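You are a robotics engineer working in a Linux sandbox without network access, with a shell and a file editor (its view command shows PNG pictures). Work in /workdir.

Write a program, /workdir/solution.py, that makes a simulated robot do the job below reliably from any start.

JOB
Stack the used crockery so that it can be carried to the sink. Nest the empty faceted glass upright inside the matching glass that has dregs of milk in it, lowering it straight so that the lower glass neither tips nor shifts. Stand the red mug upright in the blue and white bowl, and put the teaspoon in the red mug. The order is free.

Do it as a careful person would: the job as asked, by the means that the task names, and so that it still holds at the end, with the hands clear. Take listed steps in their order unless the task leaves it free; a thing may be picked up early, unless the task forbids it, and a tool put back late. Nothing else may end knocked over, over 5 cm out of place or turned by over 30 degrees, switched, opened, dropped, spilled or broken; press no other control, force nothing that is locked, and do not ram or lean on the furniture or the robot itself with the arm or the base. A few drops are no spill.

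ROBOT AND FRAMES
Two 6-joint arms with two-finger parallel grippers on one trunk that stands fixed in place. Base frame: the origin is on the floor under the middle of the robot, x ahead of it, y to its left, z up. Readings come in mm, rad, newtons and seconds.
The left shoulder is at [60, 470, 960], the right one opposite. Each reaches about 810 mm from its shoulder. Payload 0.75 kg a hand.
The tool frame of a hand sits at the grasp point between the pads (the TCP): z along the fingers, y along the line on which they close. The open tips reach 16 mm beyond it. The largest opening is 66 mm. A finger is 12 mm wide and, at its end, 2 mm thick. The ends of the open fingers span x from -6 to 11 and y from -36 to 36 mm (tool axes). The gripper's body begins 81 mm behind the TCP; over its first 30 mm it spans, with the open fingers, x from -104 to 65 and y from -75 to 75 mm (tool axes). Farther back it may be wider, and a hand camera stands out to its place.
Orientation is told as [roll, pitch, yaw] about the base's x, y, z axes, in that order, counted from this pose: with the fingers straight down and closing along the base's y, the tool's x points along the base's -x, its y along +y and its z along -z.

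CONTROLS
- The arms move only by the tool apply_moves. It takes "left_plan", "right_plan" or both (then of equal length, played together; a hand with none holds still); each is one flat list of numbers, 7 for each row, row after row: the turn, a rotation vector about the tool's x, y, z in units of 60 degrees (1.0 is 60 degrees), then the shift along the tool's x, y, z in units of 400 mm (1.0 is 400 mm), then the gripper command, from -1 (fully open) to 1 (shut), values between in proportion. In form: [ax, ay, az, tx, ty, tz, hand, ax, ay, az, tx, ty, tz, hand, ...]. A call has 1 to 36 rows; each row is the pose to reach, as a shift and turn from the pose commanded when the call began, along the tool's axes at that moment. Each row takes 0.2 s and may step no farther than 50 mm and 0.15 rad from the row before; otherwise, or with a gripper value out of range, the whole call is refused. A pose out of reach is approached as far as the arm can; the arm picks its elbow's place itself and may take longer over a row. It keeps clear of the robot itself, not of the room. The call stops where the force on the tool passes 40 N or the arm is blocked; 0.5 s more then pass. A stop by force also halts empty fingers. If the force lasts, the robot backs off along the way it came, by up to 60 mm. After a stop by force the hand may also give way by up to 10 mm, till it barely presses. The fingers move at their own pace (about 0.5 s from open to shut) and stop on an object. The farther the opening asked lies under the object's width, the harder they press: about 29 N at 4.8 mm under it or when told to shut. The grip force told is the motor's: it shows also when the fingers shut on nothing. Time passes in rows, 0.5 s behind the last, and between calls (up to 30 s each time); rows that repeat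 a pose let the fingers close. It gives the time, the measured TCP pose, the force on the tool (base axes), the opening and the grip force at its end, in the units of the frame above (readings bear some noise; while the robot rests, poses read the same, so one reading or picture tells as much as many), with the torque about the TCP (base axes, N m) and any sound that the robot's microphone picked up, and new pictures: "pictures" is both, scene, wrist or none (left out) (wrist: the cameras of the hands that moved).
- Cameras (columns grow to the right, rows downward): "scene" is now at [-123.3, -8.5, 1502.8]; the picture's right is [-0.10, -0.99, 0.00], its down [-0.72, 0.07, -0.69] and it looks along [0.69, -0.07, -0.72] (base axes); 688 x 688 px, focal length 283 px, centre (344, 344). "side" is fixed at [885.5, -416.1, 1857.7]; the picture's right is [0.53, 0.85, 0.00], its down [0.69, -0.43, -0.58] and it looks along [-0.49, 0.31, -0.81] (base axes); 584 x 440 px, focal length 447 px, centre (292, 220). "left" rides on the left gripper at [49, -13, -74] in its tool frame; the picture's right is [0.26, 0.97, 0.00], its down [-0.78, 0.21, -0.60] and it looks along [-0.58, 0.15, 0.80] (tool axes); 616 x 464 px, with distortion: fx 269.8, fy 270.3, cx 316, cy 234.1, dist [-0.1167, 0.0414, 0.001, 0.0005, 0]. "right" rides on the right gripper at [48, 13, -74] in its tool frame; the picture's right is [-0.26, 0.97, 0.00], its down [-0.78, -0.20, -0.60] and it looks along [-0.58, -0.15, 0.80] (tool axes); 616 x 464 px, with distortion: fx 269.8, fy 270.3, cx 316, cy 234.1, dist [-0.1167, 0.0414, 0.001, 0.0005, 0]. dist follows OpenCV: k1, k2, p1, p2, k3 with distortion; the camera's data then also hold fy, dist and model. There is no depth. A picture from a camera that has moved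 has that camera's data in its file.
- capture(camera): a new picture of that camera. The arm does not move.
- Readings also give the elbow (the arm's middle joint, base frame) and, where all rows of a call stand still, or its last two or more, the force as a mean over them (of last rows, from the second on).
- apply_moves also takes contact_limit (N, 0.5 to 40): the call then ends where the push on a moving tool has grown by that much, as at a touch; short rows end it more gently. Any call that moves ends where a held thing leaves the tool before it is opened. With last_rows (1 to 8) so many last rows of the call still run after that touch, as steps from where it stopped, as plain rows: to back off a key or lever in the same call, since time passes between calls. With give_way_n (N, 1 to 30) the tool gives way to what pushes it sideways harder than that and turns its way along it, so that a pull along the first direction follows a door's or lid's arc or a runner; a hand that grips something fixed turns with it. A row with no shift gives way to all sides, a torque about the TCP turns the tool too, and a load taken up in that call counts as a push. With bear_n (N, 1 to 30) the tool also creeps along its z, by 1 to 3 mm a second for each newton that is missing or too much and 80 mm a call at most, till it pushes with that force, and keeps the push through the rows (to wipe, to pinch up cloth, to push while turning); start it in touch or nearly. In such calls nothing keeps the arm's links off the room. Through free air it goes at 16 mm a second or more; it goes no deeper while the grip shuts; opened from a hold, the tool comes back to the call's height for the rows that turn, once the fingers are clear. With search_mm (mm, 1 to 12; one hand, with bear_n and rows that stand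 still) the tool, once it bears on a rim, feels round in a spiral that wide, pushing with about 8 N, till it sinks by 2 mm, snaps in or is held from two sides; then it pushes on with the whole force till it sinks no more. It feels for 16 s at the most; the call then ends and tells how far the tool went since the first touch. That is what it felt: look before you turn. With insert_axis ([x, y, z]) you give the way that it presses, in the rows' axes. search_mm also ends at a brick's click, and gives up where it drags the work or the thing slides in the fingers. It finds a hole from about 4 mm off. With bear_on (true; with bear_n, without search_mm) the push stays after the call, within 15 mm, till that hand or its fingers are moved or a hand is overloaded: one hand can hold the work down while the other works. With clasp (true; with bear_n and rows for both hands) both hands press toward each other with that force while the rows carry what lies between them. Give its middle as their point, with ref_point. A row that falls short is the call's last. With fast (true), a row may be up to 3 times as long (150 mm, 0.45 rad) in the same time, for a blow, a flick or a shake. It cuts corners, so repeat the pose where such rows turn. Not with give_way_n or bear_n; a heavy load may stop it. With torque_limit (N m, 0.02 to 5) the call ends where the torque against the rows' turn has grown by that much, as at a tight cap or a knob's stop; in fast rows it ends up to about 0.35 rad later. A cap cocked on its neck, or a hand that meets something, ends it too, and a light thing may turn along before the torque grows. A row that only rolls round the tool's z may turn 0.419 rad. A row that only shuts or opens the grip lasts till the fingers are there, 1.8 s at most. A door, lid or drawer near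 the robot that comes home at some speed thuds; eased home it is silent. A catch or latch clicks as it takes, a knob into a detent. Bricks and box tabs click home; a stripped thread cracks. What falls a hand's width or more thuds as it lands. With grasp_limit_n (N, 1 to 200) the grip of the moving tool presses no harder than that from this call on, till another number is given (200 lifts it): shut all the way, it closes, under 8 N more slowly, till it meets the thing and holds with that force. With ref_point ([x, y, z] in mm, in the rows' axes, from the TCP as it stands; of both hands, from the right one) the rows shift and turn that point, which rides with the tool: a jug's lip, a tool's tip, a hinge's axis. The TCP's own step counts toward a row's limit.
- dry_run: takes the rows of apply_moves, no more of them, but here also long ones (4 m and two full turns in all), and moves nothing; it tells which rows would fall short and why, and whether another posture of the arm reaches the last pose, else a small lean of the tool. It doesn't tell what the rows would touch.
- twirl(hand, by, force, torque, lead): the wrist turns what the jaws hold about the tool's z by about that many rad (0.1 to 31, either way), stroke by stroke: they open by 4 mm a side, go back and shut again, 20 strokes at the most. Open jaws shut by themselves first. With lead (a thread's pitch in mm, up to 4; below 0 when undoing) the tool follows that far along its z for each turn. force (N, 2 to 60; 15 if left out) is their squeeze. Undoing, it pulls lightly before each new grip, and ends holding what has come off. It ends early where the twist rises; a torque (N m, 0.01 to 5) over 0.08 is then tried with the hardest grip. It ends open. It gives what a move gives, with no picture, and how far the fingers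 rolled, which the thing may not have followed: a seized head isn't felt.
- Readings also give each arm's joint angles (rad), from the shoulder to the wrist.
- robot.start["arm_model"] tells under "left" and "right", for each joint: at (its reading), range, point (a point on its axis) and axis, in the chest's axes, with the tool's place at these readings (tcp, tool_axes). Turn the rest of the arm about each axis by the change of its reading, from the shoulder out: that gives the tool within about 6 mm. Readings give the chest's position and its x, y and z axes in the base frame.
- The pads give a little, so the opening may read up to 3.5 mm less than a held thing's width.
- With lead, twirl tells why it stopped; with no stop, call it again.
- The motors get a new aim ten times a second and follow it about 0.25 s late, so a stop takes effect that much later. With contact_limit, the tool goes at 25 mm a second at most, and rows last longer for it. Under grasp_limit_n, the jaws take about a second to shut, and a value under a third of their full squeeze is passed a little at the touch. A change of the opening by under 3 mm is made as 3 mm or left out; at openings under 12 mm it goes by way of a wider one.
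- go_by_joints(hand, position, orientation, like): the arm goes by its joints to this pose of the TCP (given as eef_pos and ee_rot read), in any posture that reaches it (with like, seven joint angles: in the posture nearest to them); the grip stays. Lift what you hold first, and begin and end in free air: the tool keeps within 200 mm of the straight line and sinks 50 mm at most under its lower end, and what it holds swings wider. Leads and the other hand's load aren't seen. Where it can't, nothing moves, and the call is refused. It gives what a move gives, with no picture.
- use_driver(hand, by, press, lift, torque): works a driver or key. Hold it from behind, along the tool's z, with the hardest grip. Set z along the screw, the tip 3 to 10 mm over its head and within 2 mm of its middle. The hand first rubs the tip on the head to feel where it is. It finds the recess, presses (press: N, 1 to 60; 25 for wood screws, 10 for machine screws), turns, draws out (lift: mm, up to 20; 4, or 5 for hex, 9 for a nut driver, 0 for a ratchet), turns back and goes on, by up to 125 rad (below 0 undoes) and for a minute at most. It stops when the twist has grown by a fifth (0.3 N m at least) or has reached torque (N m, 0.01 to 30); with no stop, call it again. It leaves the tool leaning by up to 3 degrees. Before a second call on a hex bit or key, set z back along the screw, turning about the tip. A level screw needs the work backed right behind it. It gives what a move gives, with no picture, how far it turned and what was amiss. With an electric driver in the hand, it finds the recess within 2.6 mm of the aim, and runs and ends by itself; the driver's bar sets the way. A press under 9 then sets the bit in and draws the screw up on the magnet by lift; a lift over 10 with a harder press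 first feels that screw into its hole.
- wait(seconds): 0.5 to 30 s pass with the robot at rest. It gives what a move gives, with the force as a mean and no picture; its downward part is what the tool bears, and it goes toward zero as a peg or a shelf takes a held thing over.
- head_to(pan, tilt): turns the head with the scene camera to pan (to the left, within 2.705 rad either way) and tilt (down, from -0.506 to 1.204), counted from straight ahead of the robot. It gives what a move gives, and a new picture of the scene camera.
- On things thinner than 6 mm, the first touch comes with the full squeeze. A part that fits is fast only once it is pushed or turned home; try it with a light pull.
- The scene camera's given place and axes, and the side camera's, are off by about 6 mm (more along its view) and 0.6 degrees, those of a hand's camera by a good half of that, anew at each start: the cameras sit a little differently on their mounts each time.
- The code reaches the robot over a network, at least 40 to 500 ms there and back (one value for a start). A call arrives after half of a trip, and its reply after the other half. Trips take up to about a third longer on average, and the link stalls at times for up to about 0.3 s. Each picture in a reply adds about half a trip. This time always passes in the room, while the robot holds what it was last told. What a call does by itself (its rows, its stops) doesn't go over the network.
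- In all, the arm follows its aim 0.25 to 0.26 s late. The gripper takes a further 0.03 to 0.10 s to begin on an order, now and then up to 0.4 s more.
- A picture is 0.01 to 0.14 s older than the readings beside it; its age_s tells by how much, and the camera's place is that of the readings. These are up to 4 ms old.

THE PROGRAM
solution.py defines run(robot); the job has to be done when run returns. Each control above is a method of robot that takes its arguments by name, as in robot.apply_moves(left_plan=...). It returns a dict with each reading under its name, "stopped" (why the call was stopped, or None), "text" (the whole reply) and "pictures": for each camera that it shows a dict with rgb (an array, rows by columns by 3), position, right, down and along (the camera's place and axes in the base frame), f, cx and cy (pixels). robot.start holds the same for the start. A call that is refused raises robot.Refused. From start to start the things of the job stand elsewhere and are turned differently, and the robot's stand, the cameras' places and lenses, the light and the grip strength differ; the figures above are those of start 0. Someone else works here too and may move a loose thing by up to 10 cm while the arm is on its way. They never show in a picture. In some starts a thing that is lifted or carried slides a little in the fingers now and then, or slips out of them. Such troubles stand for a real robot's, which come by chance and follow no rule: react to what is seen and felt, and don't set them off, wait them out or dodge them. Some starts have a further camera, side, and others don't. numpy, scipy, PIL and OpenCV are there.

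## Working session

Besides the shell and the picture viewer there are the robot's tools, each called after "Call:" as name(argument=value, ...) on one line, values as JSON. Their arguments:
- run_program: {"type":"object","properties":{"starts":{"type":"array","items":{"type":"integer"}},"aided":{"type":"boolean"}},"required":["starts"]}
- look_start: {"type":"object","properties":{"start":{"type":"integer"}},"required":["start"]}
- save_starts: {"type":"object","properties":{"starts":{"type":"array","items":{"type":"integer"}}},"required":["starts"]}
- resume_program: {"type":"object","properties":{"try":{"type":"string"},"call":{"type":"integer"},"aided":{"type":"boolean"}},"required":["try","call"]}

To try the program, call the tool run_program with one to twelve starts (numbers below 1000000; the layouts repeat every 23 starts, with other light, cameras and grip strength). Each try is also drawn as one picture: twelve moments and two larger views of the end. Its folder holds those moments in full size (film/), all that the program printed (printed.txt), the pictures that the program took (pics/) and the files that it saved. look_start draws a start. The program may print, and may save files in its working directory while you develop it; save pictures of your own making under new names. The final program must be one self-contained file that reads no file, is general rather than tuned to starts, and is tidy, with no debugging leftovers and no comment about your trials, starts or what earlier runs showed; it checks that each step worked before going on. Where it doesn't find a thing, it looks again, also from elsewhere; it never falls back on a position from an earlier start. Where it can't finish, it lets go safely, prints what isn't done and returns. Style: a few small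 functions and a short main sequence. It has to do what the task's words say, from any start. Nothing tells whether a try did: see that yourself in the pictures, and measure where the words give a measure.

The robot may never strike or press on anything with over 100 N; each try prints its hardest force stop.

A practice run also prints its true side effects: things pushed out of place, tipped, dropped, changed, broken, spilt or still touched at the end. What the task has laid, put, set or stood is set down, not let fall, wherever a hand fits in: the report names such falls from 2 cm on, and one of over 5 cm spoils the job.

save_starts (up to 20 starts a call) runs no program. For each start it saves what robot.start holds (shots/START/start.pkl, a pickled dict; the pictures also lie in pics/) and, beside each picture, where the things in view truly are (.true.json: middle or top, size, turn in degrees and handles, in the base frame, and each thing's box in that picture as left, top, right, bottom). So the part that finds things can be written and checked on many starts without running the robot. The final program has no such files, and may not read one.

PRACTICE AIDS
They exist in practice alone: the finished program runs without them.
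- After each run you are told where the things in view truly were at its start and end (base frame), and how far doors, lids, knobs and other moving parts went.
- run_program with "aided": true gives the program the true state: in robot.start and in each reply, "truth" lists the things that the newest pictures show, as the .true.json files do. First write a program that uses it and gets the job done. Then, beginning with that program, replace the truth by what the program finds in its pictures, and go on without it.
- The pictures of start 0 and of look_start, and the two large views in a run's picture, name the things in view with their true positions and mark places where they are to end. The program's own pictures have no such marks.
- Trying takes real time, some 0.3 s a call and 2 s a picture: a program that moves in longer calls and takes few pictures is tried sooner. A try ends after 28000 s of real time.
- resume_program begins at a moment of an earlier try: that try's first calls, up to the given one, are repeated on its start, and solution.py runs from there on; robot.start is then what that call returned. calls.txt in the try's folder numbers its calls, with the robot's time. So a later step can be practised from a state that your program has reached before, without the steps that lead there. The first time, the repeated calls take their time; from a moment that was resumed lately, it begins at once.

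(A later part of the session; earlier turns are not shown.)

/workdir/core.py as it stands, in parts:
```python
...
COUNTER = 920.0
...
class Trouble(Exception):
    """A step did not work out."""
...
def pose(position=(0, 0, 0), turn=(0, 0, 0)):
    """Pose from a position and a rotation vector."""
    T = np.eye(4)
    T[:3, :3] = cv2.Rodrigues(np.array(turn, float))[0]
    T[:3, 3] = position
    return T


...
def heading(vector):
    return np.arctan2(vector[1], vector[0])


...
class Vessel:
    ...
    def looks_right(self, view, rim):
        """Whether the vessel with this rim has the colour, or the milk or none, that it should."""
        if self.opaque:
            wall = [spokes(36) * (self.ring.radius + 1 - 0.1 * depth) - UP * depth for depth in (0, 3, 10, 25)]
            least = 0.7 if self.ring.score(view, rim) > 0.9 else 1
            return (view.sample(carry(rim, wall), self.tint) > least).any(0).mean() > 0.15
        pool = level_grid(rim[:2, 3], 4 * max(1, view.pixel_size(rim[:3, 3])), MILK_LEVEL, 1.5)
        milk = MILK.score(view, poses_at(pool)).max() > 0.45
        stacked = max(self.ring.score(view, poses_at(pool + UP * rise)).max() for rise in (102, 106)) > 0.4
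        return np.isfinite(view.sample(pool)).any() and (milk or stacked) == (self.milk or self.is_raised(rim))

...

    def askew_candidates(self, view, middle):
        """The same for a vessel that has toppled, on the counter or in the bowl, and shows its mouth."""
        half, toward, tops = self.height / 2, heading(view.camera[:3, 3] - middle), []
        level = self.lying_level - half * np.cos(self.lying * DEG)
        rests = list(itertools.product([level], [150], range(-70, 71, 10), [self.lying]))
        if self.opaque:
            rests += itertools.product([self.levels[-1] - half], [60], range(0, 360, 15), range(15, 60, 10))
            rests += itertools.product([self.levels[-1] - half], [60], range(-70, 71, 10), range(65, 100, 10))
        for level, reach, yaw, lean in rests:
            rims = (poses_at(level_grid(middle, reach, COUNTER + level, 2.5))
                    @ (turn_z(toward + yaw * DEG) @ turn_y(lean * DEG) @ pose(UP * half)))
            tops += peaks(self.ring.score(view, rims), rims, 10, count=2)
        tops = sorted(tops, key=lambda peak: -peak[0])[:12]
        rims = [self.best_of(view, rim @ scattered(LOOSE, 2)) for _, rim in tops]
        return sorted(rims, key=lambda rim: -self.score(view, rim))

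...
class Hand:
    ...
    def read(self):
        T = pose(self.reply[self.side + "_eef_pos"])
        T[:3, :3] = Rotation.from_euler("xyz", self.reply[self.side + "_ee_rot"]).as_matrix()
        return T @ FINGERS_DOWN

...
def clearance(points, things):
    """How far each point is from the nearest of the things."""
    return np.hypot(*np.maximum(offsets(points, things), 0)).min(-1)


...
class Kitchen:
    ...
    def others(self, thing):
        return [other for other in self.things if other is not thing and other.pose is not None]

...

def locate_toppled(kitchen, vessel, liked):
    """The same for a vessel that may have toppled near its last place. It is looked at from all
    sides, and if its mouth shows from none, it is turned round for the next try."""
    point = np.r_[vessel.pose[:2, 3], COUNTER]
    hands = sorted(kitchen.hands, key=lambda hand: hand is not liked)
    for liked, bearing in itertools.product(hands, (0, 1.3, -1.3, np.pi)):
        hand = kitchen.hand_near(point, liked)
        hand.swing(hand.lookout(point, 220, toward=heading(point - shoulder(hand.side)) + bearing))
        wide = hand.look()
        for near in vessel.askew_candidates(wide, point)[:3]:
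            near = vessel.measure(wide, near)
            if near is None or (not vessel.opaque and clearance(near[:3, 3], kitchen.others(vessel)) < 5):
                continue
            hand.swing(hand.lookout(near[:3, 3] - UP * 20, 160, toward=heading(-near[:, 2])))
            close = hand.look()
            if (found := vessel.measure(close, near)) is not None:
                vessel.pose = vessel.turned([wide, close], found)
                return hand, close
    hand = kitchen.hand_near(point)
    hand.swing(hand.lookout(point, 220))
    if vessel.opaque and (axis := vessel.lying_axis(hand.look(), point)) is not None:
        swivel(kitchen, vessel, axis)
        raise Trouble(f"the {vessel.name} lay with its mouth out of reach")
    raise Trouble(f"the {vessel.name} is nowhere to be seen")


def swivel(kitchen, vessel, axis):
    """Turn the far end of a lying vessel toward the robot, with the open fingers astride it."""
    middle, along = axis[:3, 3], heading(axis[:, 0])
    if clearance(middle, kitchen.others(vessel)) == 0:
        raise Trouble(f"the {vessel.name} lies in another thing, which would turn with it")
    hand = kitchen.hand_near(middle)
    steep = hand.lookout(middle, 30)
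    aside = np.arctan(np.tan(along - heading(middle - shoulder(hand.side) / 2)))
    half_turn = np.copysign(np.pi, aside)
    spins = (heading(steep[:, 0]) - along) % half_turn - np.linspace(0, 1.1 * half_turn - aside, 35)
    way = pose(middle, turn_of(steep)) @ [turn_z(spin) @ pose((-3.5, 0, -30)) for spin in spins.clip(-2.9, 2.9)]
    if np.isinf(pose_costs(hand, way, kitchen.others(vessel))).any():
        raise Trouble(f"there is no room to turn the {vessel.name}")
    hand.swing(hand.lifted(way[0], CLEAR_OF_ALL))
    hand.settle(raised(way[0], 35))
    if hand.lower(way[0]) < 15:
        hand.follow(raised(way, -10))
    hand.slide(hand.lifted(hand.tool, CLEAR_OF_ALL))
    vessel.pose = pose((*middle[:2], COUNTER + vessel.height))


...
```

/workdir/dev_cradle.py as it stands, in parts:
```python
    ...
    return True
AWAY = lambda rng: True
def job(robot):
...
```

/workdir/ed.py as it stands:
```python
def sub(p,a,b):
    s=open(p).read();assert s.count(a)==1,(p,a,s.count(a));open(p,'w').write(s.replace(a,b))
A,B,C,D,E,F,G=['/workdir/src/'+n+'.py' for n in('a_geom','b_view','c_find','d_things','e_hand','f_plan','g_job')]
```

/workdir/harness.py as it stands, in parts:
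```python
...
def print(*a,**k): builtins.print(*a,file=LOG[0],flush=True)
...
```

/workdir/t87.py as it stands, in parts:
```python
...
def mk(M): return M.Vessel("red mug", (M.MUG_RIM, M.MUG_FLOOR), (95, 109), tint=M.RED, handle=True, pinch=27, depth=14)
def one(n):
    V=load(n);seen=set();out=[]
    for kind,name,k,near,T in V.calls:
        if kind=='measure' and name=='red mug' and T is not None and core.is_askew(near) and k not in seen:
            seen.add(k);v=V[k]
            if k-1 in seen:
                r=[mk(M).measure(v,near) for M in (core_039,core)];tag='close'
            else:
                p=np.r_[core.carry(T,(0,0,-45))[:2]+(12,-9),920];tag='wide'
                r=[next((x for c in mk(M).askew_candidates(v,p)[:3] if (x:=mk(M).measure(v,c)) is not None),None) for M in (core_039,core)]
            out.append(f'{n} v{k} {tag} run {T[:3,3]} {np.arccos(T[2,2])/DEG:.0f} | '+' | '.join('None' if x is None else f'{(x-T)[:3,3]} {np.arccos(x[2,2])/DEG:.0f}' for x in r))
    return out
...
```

View /workdir/v/a.png

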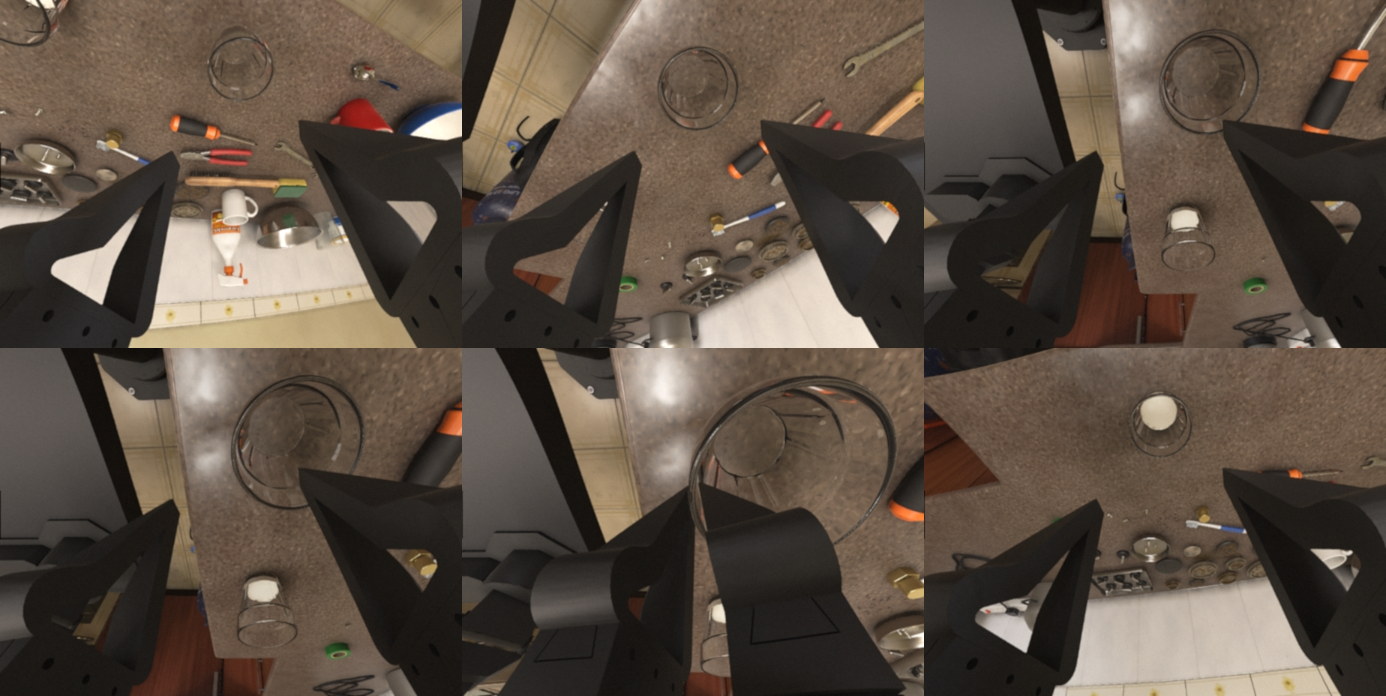

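```bash
cd /workdir && cp -r src src_bak14 && python3 - <<'E'
from ed import *
sub(D,'''    def askew_candidates(self, view, middle):
        """The same for a vessel that has toppled, on the counter or in the bowl, and shows its mouth."""
''','''    def askew_candidates(self, view, middle, over_bowl):
        """The same for a vessel that has toppled, on the counter or in a bowl, and shows its mouth."""
''')
sub(D,'''        if self.opaque:
            rests +=''','''        if over_bowl:
            rests +=''')
s=open(G).read()
i=s.index('def locate_toppled');print(s[i:i+1500])
E
cat build.sh; grep -n "askew_candidates" -r src dev_*.py
```

```text
def locate_toppled(kitchen, vessel, liked):
    """The same for a vessel that may have toppled near its last place. It is looked at from all
    sides, and if its mouth shows from none, it is turned round for the next try."""
    point = np.r_[vessel.pose[:2, 3], COUNTER]
    hands = sorted(kitchen.hands, key=lambda hand: hand is not liked)
    for liked, bearing in itertools.product(hands, (0, 1.3, -1.3, np.pi)):
        hand = kitchen.hand_near(point, liked)
        hand.swing(hand.lookout(point, 220, toward=heading(point - shoulder(hand.side)) + bearing))
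        wide = hand.look()
        for near in vessel.askew_candidates(wide, point)[:3]:
            near = vessel.measure(wide, near)
            if near is None or (not vessel.opaque and clearance(near[:3, 3], kitchen.others(vessel)) < 5):
                continue
            hand.swing(hand.lookout(near[:3, 3] - UP * 20, 160, toward=heading(-near[:, 2])))
            close = hand.look()
            if (found := vessel.measure(close, near)) is not None:
                vessel.pose = vessel.turned([wide, close], found)
                return hand, close
    hand = kitchen.hand_near(point)
    hand.swing(hand.lookout(point, 220))
    if vessel.opaque and (axis := vessel.lying_axis(hand.look(), point)) is not None:
        swivel(kitchen, vessel, axis)
        raise Trouble(f"the {vessel.name} lay with its mouth out of reach")
    raise Trouble(f"the {vessel.name} is nowhere to be seen")


def swivel(kitchen, vessel, axis)
#!/bin/bash
cd /workdir; cat src/[a-z]_*.py > core.py
src/g_job.py:100:        for near in vessel.askew_candidates(wide, point)[:3]:
src/d_things.py:62:    def askew_candidates(self, view, middle, over_bowl):
```

```bash
cd /workdir && python3 - <<'E'
from ed import *
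sub(G,'''    point = np.r_[vessel.pose[:2, 3], COUNTER]
    hands = sorted''','''    point, others = np.r_[vessel.pose[:2, 3], COUNTER], kitchen.others(vessel)
    over_bowl = vessel.opaque and clearance(point, others) == 0
    hands = sorted''')
sub(G,'vessel.askew_candidates(wide, point)[:3]','vessel.askew_candidates(wide, point, over_bowl)[:3]')
sub(G,'(not vessel.opaque and clearance(near[:3, 3], kitchen.others(vessel)) < 5)','(not over_bowl and clearance(near[:3, 3], others) < 5)')
E
./build.sh; python3 - <<'E'
s=open('/workdir/t87.py').read()
s=s.replace("r=[next((x for c in mk(M).askew_candidates(v,p)[:3]","ob=bool(T[2,3]>920+52);r=[next((x for c in mk(M).askew_candidates(v,p,*([ob] if M is core else []))[:3]")
open('/workdir/t88.py','w').write(s)
E
time python3 t88.py
```

```text
021_start1 v54 wide run [344.7 248.  959.3] 89 | [-0.  0.  0.] 89 | [-0.  0.  0.] 89
021_start1 v55 close run [344.  246.9 959.3] 87 | [-0.1  0.   0. ] 87 | [-0.1  0.   0. ] 87
021_start12 v69 wide run [455.8 160.4 959.3] 86 | [-0.3  0.2  0. ] 86 | [-0.3  0.2  0. ] 86
021_start12 v70 close run [455.8 160.8 959.3] 88 | [-0.   0.1  0. ] 88 | [-0.   0.1  0. ] 88
021_start16 v93 wide run [433.3  89.1 959.3] 88 | [ 0.3 -0.3  0. ] 88 | [ 0.3 -0.3  0. ] 88
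021_start16 v94 close run [432.3  89.4 959.3] 88 | [-0.  -0.3  0. ] 89 | [-0.  -0.3  0. ] 89
021_start3 v72 wide run [419.9 185.9 959.3] 81 | None | [ 0.3 -0.1  0. ] 81
021_start3 v73 close run [412.1 187.6 959.3] 80 | [-1.7 -8.5  5.6] 68 | [-1.7 -8.5  5.6] 68
021_start5 v74 wide run [507.9 206.8 959.3] 89 | [ 0.1 -0.   0. ] 89 | [ 0.1 -0.   0. ] 89
021_start5 v75 close run [508.5 206.9 959.3] 86 | [ 0.4 -0.2  0. ] 86 | [ 0.4 -0.2  0. ] 86
021_start9 v52 wide run [409.   95.6 959.3] 88 | [ 1.9 -2.1  0. ] 88 | [ 1.9 -2.1  0. ] 88
021_start9 v53 close run [408.1  97.2 959.3] 88 | [0.7 0.3 0. ] 88 | [0.7 0.3 0. ] 88
025_start96 v53 wide run [367.3 178.6 959.3] 91 | None | None
025_start96 v218 wide run [368.3 179.2 959.3] 91 | None | None
032_start210 v26 wide run [428.2 145.2 959.3] 91 | None | None
032_start210 v32 wide run [427.9 145.4 959.3] 91 | None | None
032_start210 v36 wide run [428.4 144.5 959.3] 91 | None | None
032_start210 v58 wide run [473.4 115.  959.3] 92 | None | None
032_start210 v60 wide run [468.4 211.  959.3] 90 | [-0.  -0.2  0. ] 90 | [-0.  -0.2  0. ] 90
032_start210 v61 close run [468.4 211.3 959.3] 89 | [0. 0. 0.] 89 | [0. 0. 0.] 89
033_start12 v35 wide run [398.6  68.  959.3] 86 | [-0.2  0.5  0. ] 90 | [-0.2  0.5  0. ] 90
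033_start12 v42 wide run [395.8  68.3 959.3] 87 | [ 1.5 -0.7  0. ] 86 | [ 1.5 -0.7  0. ] 86
033_start12 v72 wide run [429.   61.  959.3] 88 | [-0.3 -0.4  0. ] 88 | [-0.3 -0.4  0. ] 88
033_start12 v73 close run [428.3  61.  959.3] 88 | [0.  0.4 0. ] 89 | [0.  0.4 0. ] 89
033_start20 v40 wide run [342.8 145.9 959.3] 92 | None | None
033_start20 v74 wide run [ 366.   201.3 1027.7] 7 | [-0.   0.5 -0.5] 7 | [-0.   0.5 -0.5] 7
033_start20 v98 wide run [342.6 146.3 959.3] 91 | None | None
033_start20 v136 wide run [342.4 146.4 959.3] 91 | None | None
033_start20 v164 wide run [341.4 144.4 959.3] 91 | None | None
033_start20 v168 wide run [342.1 146.4 959.3] 91 | None | None
033_start20 v170 wide run [341.2 144.5 959.3] 92 | None | None
033_start20 v171 close run [340.9 146.1 959.3] 94 | None | None
034_start16 v40 wide run [451.7 535.2 959.3] 89 | [0.  0.3 0. ] 90 | [0.  0.3 0. ] 90
034_start16 v41 close run [452.5 535.4 959.3] 89 | [-0.   0.1  0. ] 90 | [-0.   0.1  0. ] 90
034_start20 v46 wide run [ 399.6  184.1 1029.6] 9 | [-3.5 -6.7  3.9] 8 | [-3.5 -6.7  3.9] 8
034_start20 v49 wide run [433.8 159.1 959.3] 92 | None | None
034_start20 v50 close run [433.5 158.3 959.3] 92 | None | None
034_start20 v77 wide run [416.5 158.  959.3] 91 | None | None
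034_start20 v99 wide run [416.  162.9 959.3] 88 | [-0.1 -0.1  0. ] 89 | [-0.1 -0.1  0. ] 89
034_start20 v100 close run [416.5 162.9 959.3] 89 | [-0. -0.  0.] 89 | [-0. -0.  0.] 89
034_start20 v119 wide run [438.6 151.4 959.3] 87 | [ 0.  -0.1  0. ] 87 | [ 0.  -0.1  0. ] 87
034_start20 v120 close run [437.7 152.  959.3] 87 | [-0.1  0.   0. ] 87 | [-0.1  0.   0. ] 87
034_start9 v41 wide run [505.5 207.8 959.3] 90 | [-0.1 -0.5  0. ] 90 | [-0.1 -0.5  0. ] 90
034_start9 v43 wide run [506.4 206.7 959.3] 89 | [0. 0. 0.] 89 | [0. 0. 0.] 89
035_start96 v56 wide run [358.5 192.2 959.3] 89 | [0.1 0.  0. ] 89 | [0.1 0.  0. ] 89
035_start96 v57 close run [359.2 192.1 959.3] 86 | [-0.1  0.   0. ] 87 | [-0.1  0.   0. ] 87
036_start12 v68 wide run [465.8 147.3 959.3] 88 | [ 0.6 -0.4  0. ] 88 | [ 0.6 -0.4  0. ] 88
036_start12 v69 close run [465.3 147.6 959.3] 88 | [-0.  -0.3  0. ] 88 | [-0.  -0.3  0. ] 88
044_start5 v45 wide run [440.3 333.3 984.2] 84 | None | [ 0.1 -0.1 -0.4] 83
044_start5 v46 close run [442.9 334.1 981.2] 83 | [ 26.4   2.6 -21.9] 83 | [-0.1  0.   0. ] 83
real	1m56.884s
user	3m50.486s
sys	0m0.320s
```

```bash
cd /workdir; cat dev_resume.py; python3 -m pyflakes core.py 2>&1 | head; awk 'length>120' core.py | wc -l; cp dev_cradle.py solution.py
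```

```text
import sys; sys.path.insert(0,'/workdir')
import harness, core
from core import *
def job(robot):
    start = dict(robot.wait(seconds=0.5))
    start['pictures'] = {s: robot.capture(camera=s)['pictures'][s] for s in ('left', 'right')}
    robot.start = start
    side = min(("left", "right"), key=lambda s: start[s + "_eef_pos"][2])
    name = 'red mug' if side == 'left' else 'empty glass'
    bearings = Kitchen.get_bearings
    def get_bearings(k):
        for h in k.hands: h.slide(raised(h.tool, 40))
        r = bearings(k)
        t = next(t for t in k.things if t.name == name)
        t.pose = pose((*start[side + '_eef_pos'][:2], COUNTER + t.height)); harness.print('LOST', name, t.pose[:3, 3])
        return r
    Kitchen.get_bearings = get_bearings
    P = core.persist
    class Stop(BaseException): pass
    def persist(n, step, *a):
        if not P(min(n, 4), step, *a): raise Stop
        return True
    core.persist = persist
    try: core.run(robot)
    except Stop: core.print('gave up')
run = harness.wrap(job)
python3.13: No module named pyflakes
0
```

Call:
run_program(starts=[5,4], aided=true)

```text
start 5: the program ran to its end; ended at 834 s after 262 calls; force stops 0; side effects: mug tipped; picture: runs/045_start5/film.png
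truly, at the start (base frame, mm): faceted glass middle [475.0, -188.0, 965.0], turned 166.0 degrees; faceted glass middle [446.0, -304.0, 965.0], turned 71.0 degrees; mug middle [538.0, 89.0, 967.0], turned -84.0 degrees; cereal bowl middle [467.0, 345.0, 954.0], turned 121.0 degrees; teaspoon middle [409.0, 88.0, 927.0], turned -105.0 degrees; black probe middle [645.0, 478.0, 926.0], turned -90.0 degrees; red probe middle [670.0, 478.0, 926.0], turned -90.0 degrees
truly, at the end (base frame, mm): faceted glass middle [475.0, -188.0, 965.0], turned 166.0 degrees; faceted glass middle [446.0, -304.0, 965.0], turned 71.0 degrees; mug middle [449.0, 341.0, 982.0], turned -136.0 degrees; cereal bowl middle [465.0, 349.0, 954.0], turned -169.0 degrees; teaspoon middle [409.0, 88.0, 927.0], turned -105.0 degrees; black probe middle [645.0, 478.0, 926.0], turned -90.0 degrees
c165 Trouble: the red mug lies in another thing, which would turn with it.
c197 Trouble: the red mug lies in another thing, which would turn with it.
c229 Trouble: the red mug lies in another thing, which would turn with it.
c261 Trouble: the red mug lies in another thing, which would turn with it.
c261 NOT DONE

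start 4: the program ran to its end; ended at 241 s after 113 calls; force stops 0; side effects: none; picture: runs/045_start4/film.png
truly, at the start (base frame, mm): faceted glass middle [348.0, -135.0, 965.0], turned -56.0 degrees; faceted glass middle [443.0, -378.0, 965.0], turned 24.0 degrees; mug middle [399.0, 5.0, 967.0], turned -72.0 degrees; cereal bowl middle [403.0, 349.0, 954.0], turned 119.0 degrees; teaspoon middle [298.0, 128.0, 927.0], turned -99.0 degrees; black probe middle [545.0, 478.0, 926.0], turned -90.0 degrees; red probe middle [570.0, 478.0, 926.0], turned -90.0 degrees; hob screw middle [590.0, -460.0, 928.0], turned -90.0 degrees; hob screw middle [586.0, -550.0, 923.0], turned -87.0 degrees; hob screw middle [612.0, -518.0, 923.0], turned 47.0 degrees; plug fuse middle [619.0, 455.0, 923.0], turned -82.0 degrees; black test lead middle [584.0, 635.0, 923.0]; red test lead middle [608.0, 595.0, 923.0]; blanking cap middle [620.0, -330.0, 944.0], turned -90.0 degrees; gas union middle [620.0, -330.0, 935.0], turned -90.0 degrees; insulating tape middle [600.0, -680.0, 929.0], turned -90.0 degrees
truly, at the end (base frame, mm): faceted glass middle [348.0, -135.0, 965.0], turned -56.0 degrees; faceted glass middle [443.0, -378.0, 965.0], turned 24.0 degrees; mug middle [403.0, 342.0, 980.0], turned -82.0 degrees; cereal bowl middle [405.0, 352.0, 954.0], turned 117.0 degrees; teaspoon middle [298.0, 128.0, 927.0], turned -99.0 degrees; black probe middle [545.0, 478.0, 926.0], turned -90.0 degrees; red probe middle [570.0, 478.0, 926.0], turned -90.0 degrees; spanner middle [595.0, 265.0, 923.0], turned -42.0 degrees; plug fuse middle [619.0, 455.0, 923.0], turned -82.0 degrees; plug fuse middle [664.0, 480.0, 923.0], turned -82.0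 degrees; spanner middle [575.0, 110.0, 924.0], turned -107.0 degrees; red test lead middle [608.0, 595.0, 923.0]; black test lead middle [584.0, 635.0, 923.0]; hob screw middle [590.0, -460.0, 928.0], turned -90.0 degrees; hob screw middle [586.0, -550.0, 923.0], turned -87.0 degrees; igniter battery middle [718.0, 470.0, 927.0], turned -82.0 degrees
c27 Trouble: the red mug is no longer where it was.
c113 Trouble: the red mug is not between the fingers.
```

```bash
cd /workdir && sed 's/^AWAY = lambda rng: True/AWAY = lambda rng: False/' dev_cradle.py > solution.py && grep -n "^AWAY" solution.py
```

```text
37:AWAY = lambda rng: False
```

Call:
run_program(starts=[5,12,9], aided=true)

```text
start 5: the program ran to its end; ended at 886 s after 265 calls; force stops 0; side effects: mug tipped; picture: runs/046_start5/film.png
truly, at the start (base frame, mm): faceted glass middle [475.0, -188.0, 965.0], turned 166.0 degrees; faceted glass middle [446.0, -304.0, 965.0], turned 71.0 degrees; mug middle [538.0, 89.0, 967.0], turned -84.0 degrees; cereal bowl middle [467.0, 345.0, 954.0], turned 121.0 degrees; teaspoon middle [409.0, 88.0, 927.0], turned -105.0 degrees; black probe middle [645.0, 478.0, 926.0], turned -90.0 degrees; red probe middle [670.0, 478.0, 926.0], turned -90.0 degrees
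truly, at the end (base frame, mm): faceted glass middle [475.0, -188.0, 965.0], turned 166.0 degrees; faceted glass middle [446.0, -304.0, 965.0], turned 71.0 degrees; mug middle [481.0, 360.0, 981.0], turned 40.0 degrees; cereal bowl middle [467.0, 349.0, 954.0], turned 118.0 degrees; teaspoon middle [409.0, 88.0, 927.0], turned -105.0 degrees; black probe middle [645.0, 478.0, 926.0], turned -90.0 degrees
c153 Trouble: the red mug lies in another thing, which would turn with it.
c190 Trouble: the red mug lies in another thing, which would turn with it.
c227 Trouble: the red mug lies in another thing, which would turn with it.
c264 Trouble: the red mug lies in another thing, which would turn with it.
c264 NOT DONE

start 12: the program ran to its end; ended at 213 s after 100 calls; force stops 0; side effects: mug tipped; mug is still touched; picture: runs/046_start12/film.png
truly, at the start (base frame, mm): faceted glass middle [362.0, -86.0, 965.0], turned -98.0 degrees; faceted glass middle [560.0, -287.0, 965.0], turned 111.0 degrees; mug middle [519.0, 68.0, 967.0], turned -87.0 degrees; cereal bowl middle [443.0, 338.0, 954.0], turned 159.0 degrees; teaspoon middle [375.0, 121.0, 927.0], turned -87.0 degrees; hob screw middle [636.0, -500.0, 923.0], turned -87.0 degrees; hob screw middle [640.0, -410.0, 928.0], turned -90.0 degrees; hob screw middle [662.0, -468.0, 923.0], turned 47.0 degrees; insulating tape middle [650.0, -630.0, 929.0], turned -90.0 degrees
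truly, at the end (base frame, mm): faceted glass middle [362.0, -86.0, 965.0], turned -98.0 degrees; faceted glass middle [560.0, -287.0, 965.0], turned 111.0 degrees; mug middle [438.0, 320.0, 1069.0], turned -84.0 degrees; cereal bowl middle [440.0, 338.0, 954.0], turned 164.0 degrees; teaspoon middle [375.0, 121.0, 927.0], turned -87.0 degrees; spanner middle [645.0, 315.0, 923.0], turned -42.0 degrees; black probe middle [595.0, 528.0, 926.0], turned -90.0 degrees; red probe middle [620.0, 528.0, 926.0], turned -90.0 degrees; spanner middle [625.0, 160.0, 924.0], turned -107.0 degrees; sponge middle [760.0, 220.0, 936.0]; hob screw middle [636.0, -500.0, 923.0], turned -87.0 degrees; red test lead middle [658.0, 645.0, 923.0]; hob screw middle [640.0, -410.0, 928.0], turned -90.0 degrees; black test lead middle [634.0, 685.0, 923.0]; igniter battery middle [768.0, 520.0, 927.0], turned -82.0 degrees; hob screw middle [662.0, -468.0, 923.0], turned 47.0 degrees
c100 Trouble: the left hand cannot bring the red mug where it is to go.

start 9: the program ran to its end; ended at 268 s after 110 calls; force stops 0; side effects: mug tipped; mug is still touched; picture: runs/046_start9/film.png
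truly, at the start (base frame, mm): faceted glass middle [372.0, -105.0, 965.0], turned 6.0 degrees; faceted glass middle [521.0, -297.0, 965.0], turned -107.0 degrees; mug middle [490.0, 38.0, 967.0], turned 33.0 degrees; cereal bowl middle [398.0, 284.0, 954.0], turned 83.0 degrees; teaspoon middle [368.0, 77.0, 927.0], turned -91.0 degrees; black probe middle [595.0, 478.0, 926.0], turned -90.0 degrees; red probe middle [620.0, 478.0, 926.0], turned -90.0 degrees; hob screw middle [640.0, -460.0, 928.0], turned -90.0 degrees; hob screw middle [636.0, -550.0, 923.0], turned -87.0 degrees; hob screw middle [662.0, -518.0, 923.0], turned 47.0 degrees; plug fuse middle [669.0, 455.0, 923.0], turned -82.0 degrees; black test lead middle [634.0, 635.0, 923.0]; red test lead middle [658.0, 595.0, 923.0]; blanking cap middle [670.0, -330.0, 944.0], turned -90.0 degrees
truly, at the end (base frame, mm): faceted glass middle [372.0, -105.0, 965.0], turned 6.0 degrees; faceted glass middle [521.0, -297.0, 965.0], turned -107.0 degrees; mug middle [384.0, 273.0, 1049.0], turned -113.0 degrees; cereal bowl middle [399.0, 281.0, 954.0], turned 90.0 degrees; teaspoon middle [368.0, 77.0, 927.0], turned -91.0 degrees; black probe middle [595.0, 478.0, 926.0], turned -90.0 degrees; spanner middle [645.0, 265.0, 923.0], turned -42.0 degrees; red probe middle [620.0, 478.0, 926.0], turned -90.0 degrees; spanner middle [625.0, 110.0, 924.0], turned -107.0 degrees; plug fuse middle [669.0, 455.0, 923.0], turned -82.0 degrees; plug fuse middle [714.0, 480.0, 923.0], turned -82.0 degrees; hob screw middle [640.0, -460.0, 928.0], turned -90.0 degrees; hob screw middle [636.0, -550.0, 923.0], turned -87.0 degrees; red test lead middle [658.0, 595.0, 923.0]
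c110 Trouble: the left hand cannot bring the red mug where it is to go.
```

```bash
cd /workdir && cp core_039.py solution.py; grep -n -A28 "LAID" runs/046_start5/log.txt | cut -c1-220; echo; grep -n -A12 "LAID" runs/044_start5/log.txt | cut -c1-220
```

```text
47:LAID 1.4449058682836948 red mug [431.5 374.1 983.7] mouth 142
48- v25 c118 bowl: a=0.92 [469.  349.5 988. ] yaw -0 tilt 0.0 d [-0.5 -0.4  0. ] | err [2.  0.5 0. ] true yaw 118.0 tilt 0
49- v26 c120 bowl: a=0.89 [468.7 350.1 988. ] yaw 0 tilt 0.0 d [-0.3  0.5 -0. ] | err [ 1.7  1.1 -0. ] true yaw 118.0 tilt 0
50-  located bowl [468.7 350.1 988. ] yaw 0 tilt 0.0 | err [ 1.7  1.1 -0. ] true yaw 118.0 tilt 0
51-  IS_IN v26 red mug False 0.32 [ 462.9  317.7 1015. ] yaw 0 tilt 0.0 False
52- v27 c122 red mug: a=0.37 None  | err [-55.6  46.9 -13.5] true yaw 40.0 tilt 77
53- v27 c122 red mug: a=0.30 None  | err [ -6.1  31.9 -13.5] true yaw 40.0 tilt 77
54- v27 c122 red mug: a=0.23 None  | err [ 71.9   0.4 -13.5] true yaw 40.0 tilt 77
55-overview red mug [array([633., -82.]), array([ 579., -101.]), array([ 573., -159.])]
56- v28 c126 red mug: a=0.30 None  | err [ 144.7 -514.6  -13.5] true yaw 40.0 tilt 77
57- v28 c126 red mug: a=0.28 None  | err [ 225.7 -490.6  -13.5] true yaw 40.0 tilt 77
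58- v28 c126 red mug: a=0.19 None  | err [  84.7 -430.6  -13.5] true yaw 40.0 tilt 77
59- v29 c129 red mug: a=0.72 [448.5 387.4 985. ] yaw 163 tilt 85.4 d [ 1.6  0.6 -0.7] | err [-18.   39.6 -43.5] true yaw 40.0 tilt 77
60- v30 c131 red mug: a=0.37 None  | err [-18.   39.6 -43.5] true yaw 40.0 tilt 77
61- v29 c131 red mug: a=0.45 None  | err [   4.8 -102.    -0.1] true yaw 40.0 tilt 77
62- v29 c131 red mug: a=0.49 None  | err [-43.9  42.  -30.1] true yaw 40.0 tilt 77
63- v31 c134 red mug: a=0.51 None  | err [ 59.5 -46.5  -8.5] true yaw 40.0 tilt 77
64- v31 c134 red mug: a=0.54 None  | err [-15.2 -35.1 -12.7] true yaw 40.0 tilt 77
65- v31 c134 red mug: a=0.47 None  | err [ 51.  -40.9 -12.4] true yaw 40.0 tilt 77
66- v32 c137 red mug: a=0.34 None  | err [-87.   -4.  -11.9] true yaw 40.0 tilt 77
67- v32 c137 red mug: a=0.41 None  | err [-83.2  56.7 -65.6] true yaw 40.0 tilt 77
68- v32 c137 red mug: a=0.42 None  | err [-16.4   0.3  -4.6] true yaw 40.0 tilt 77
69- v33 c139 red mug: a=0.66 None  | err [-39.5  37.3 -17.7] true yaw 40.0 tilt 77
70- v33 c139 red mug: a=0.34 None  | err [ -88.5 -107.9  -74.1] true yaw 40.0 tilt 77
71- v33 c139 red mug: a=0.59 None  | err [-31.6  44.  -18.7] true yaw 40.0 tilt 77
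72- v34 c141 red mug: a=0.48 None  | err [-18.8  38.3 -43.5] true yaw 40.0 tilt 77
73- v34 c141 red mug: a=0.33 None  | err [ 5.2 29.7 -4.5] true yaw 40.0 tilt 77
74- v34 c141 red mug: a=0.27 None  | err [-4.1 30.8 -1. ] true yaw 40.0 tilt 77
75- v35 c144 red mug: a=0.64 None  | err [ 55.8 -44.9  -7.1] true yaw 40.0 tilt 77

47:LAID 1.4449057384597155 red mug [432.1 373.6 983.7] mouth 142
48-   lower c129 left 1.1 gap 65.9 off [1.6 2.4] 34:30.7/6 .. 22:17.4/6 15:14.0/6 9:9.6/6 6:7.5/7 3:4.5/7 -0:1.1/9
49-TURNED AWAY 1.0708478567055408 [([454.0, 334.0, 981.0], -150.0, 82), ([470.0, 341.0, 954.0], -45.0, 0)]
50- v25 c135 bowl: a=1.00 [471.3 340.9 988. ] yaw 0 tilt 0.0 d [-0.2  0.5  0. ] | err [ 1.3 -0.1 -0. ] true yaw -45.0 tilt 0
51- v26 c137 bowl: a=1.00 [471.4 341.3 988. ] yaw -0 tilt 0.0 d [ 0.1  0.3 -0. ] | err [ 1.4  0.3 -0. ] true yaw -45.0 tilt 0
52-  located bowl [471.4 341.3 988. ] yaw -0 tilt 0.0 | err [ 1.4  0.3 -0. ] true yaw -45.0 tilt 0
53-  IS_IN v26 red mug False 0.31 [ 463.5  317.2 1015. ] yaw 0 tilt 0.0 False
54- v27 c139 red mug: a=0.33 None  | err [-72.5 -39.3 -13.5] true yaw -150.0 tilt 82
55- v27 c139 red mug: a=0.27 None  | err [ -5.   28.2 -13.5] true yaw -150.0 tilt 82
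56- v27 c139 red mug: a=0.39 None  | err [-39.5  -9.3 -13.5] true yaw -150.0 tilt 82
57-overview red mug [array([414., 309.]), array([497., 395.]), array([635., -84.])]
58- v28 c143 red mug: a=0.34 None  | err [-40.6  -6.9 -13.5] true yaw -150.0 tilt 82
59- v28 c143 red mug: a=0.30 None  | err [-72.1 -41.4 -13.5] true yaw -150.0 tilt 82
```

```bash
cd /workdir && cat lv.py | head -30; python3 lv.py 046_start5 29 30 33 34 2>&1 | tail -3
```

```text
import sys
from harness import *
from core import *
V=load(sys.argv[1]);idx=[int(a) for a in sys.argv[2:]] or range(len(V))
R={'empty glass':40.2,'glass with milk':40.2,'red mug':37.3,'bowl':73}
ims=[]
for k in idx:
    v=V[k];im=np.clip(v.rgb*1.3,0,255).astype(np.uint8)
    for n,name,j,near,r in V.calls:
        if j==k:
            P=spokes(30)*R[name] if name in R else spoon_edges()[0].reshape(-1,3)[::2]
            for u in v.pixels(carry(near if r is None else r,P)): cv2.circle(im,tuple(np.clip(u,-99,999).astype(int)),2,(255,0,255) if r is None else (0,255,0),-1)
    ims.append(label(im,k))
n=len(idx)
sheet(ims,n=3 if n<10 else 4 if n<17 else 6,size=(616,464) if n<10 else (462,348) if n<17 else (308,232))
```

View /workdir/v/a.png

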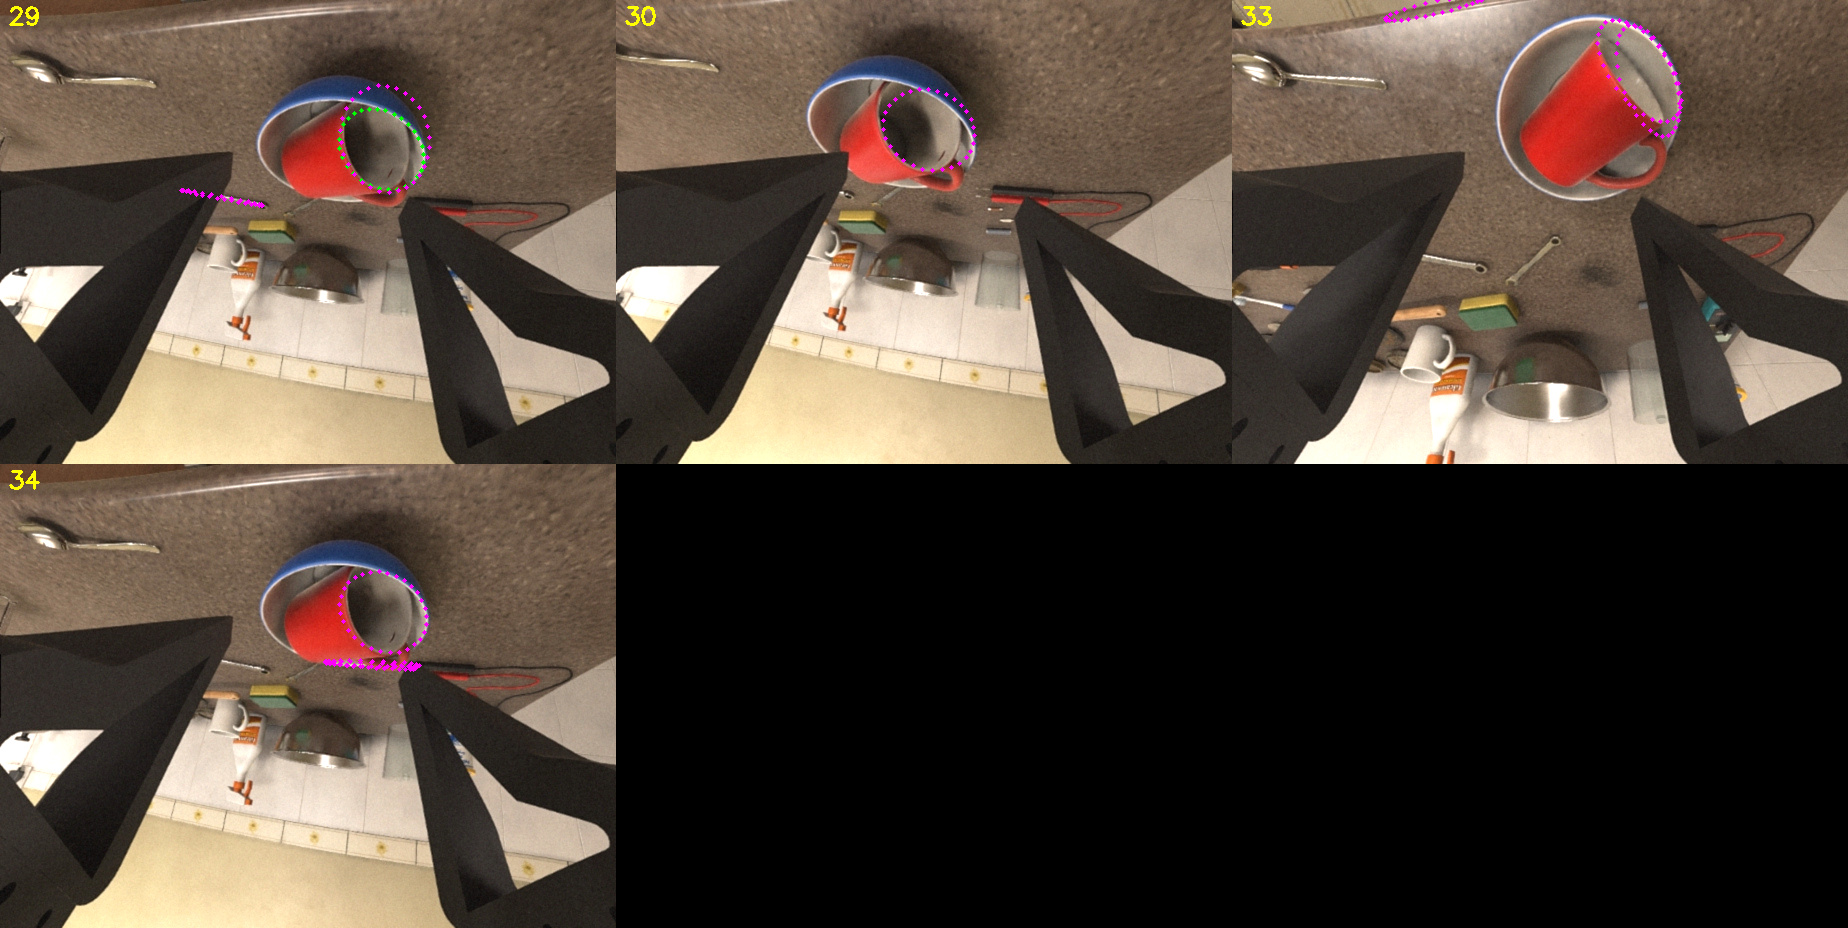

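```bash
cd /workdir && rm -rf src && cp -r src_bak13 src && python3 - <<'E'
from ed import *
sub(G,'''    middle, along = axis[:3, 3], heading(axis[:, 0])
''','''    middle, along = axis[:3, 3], heading(axis[:, 0])
    if clearance(middle, kitchen.others(vessel)) == 0:
        raise Trouble(f"the {vessel.name} lies in another thing, which would turn with it")
''')
E
./build.sh; diff core_039.py core.py; cp core.py core_047.py; cp core.py solution.py; python3 -c "import solution" && echo ok
```

```text
1175a1176,1177
>     if clearance(middle, kitchen.others(vessel)) == 0:
>         raise Trouble(f"the {vessel.name} lies in another thing, which would turn with it")
ok
```

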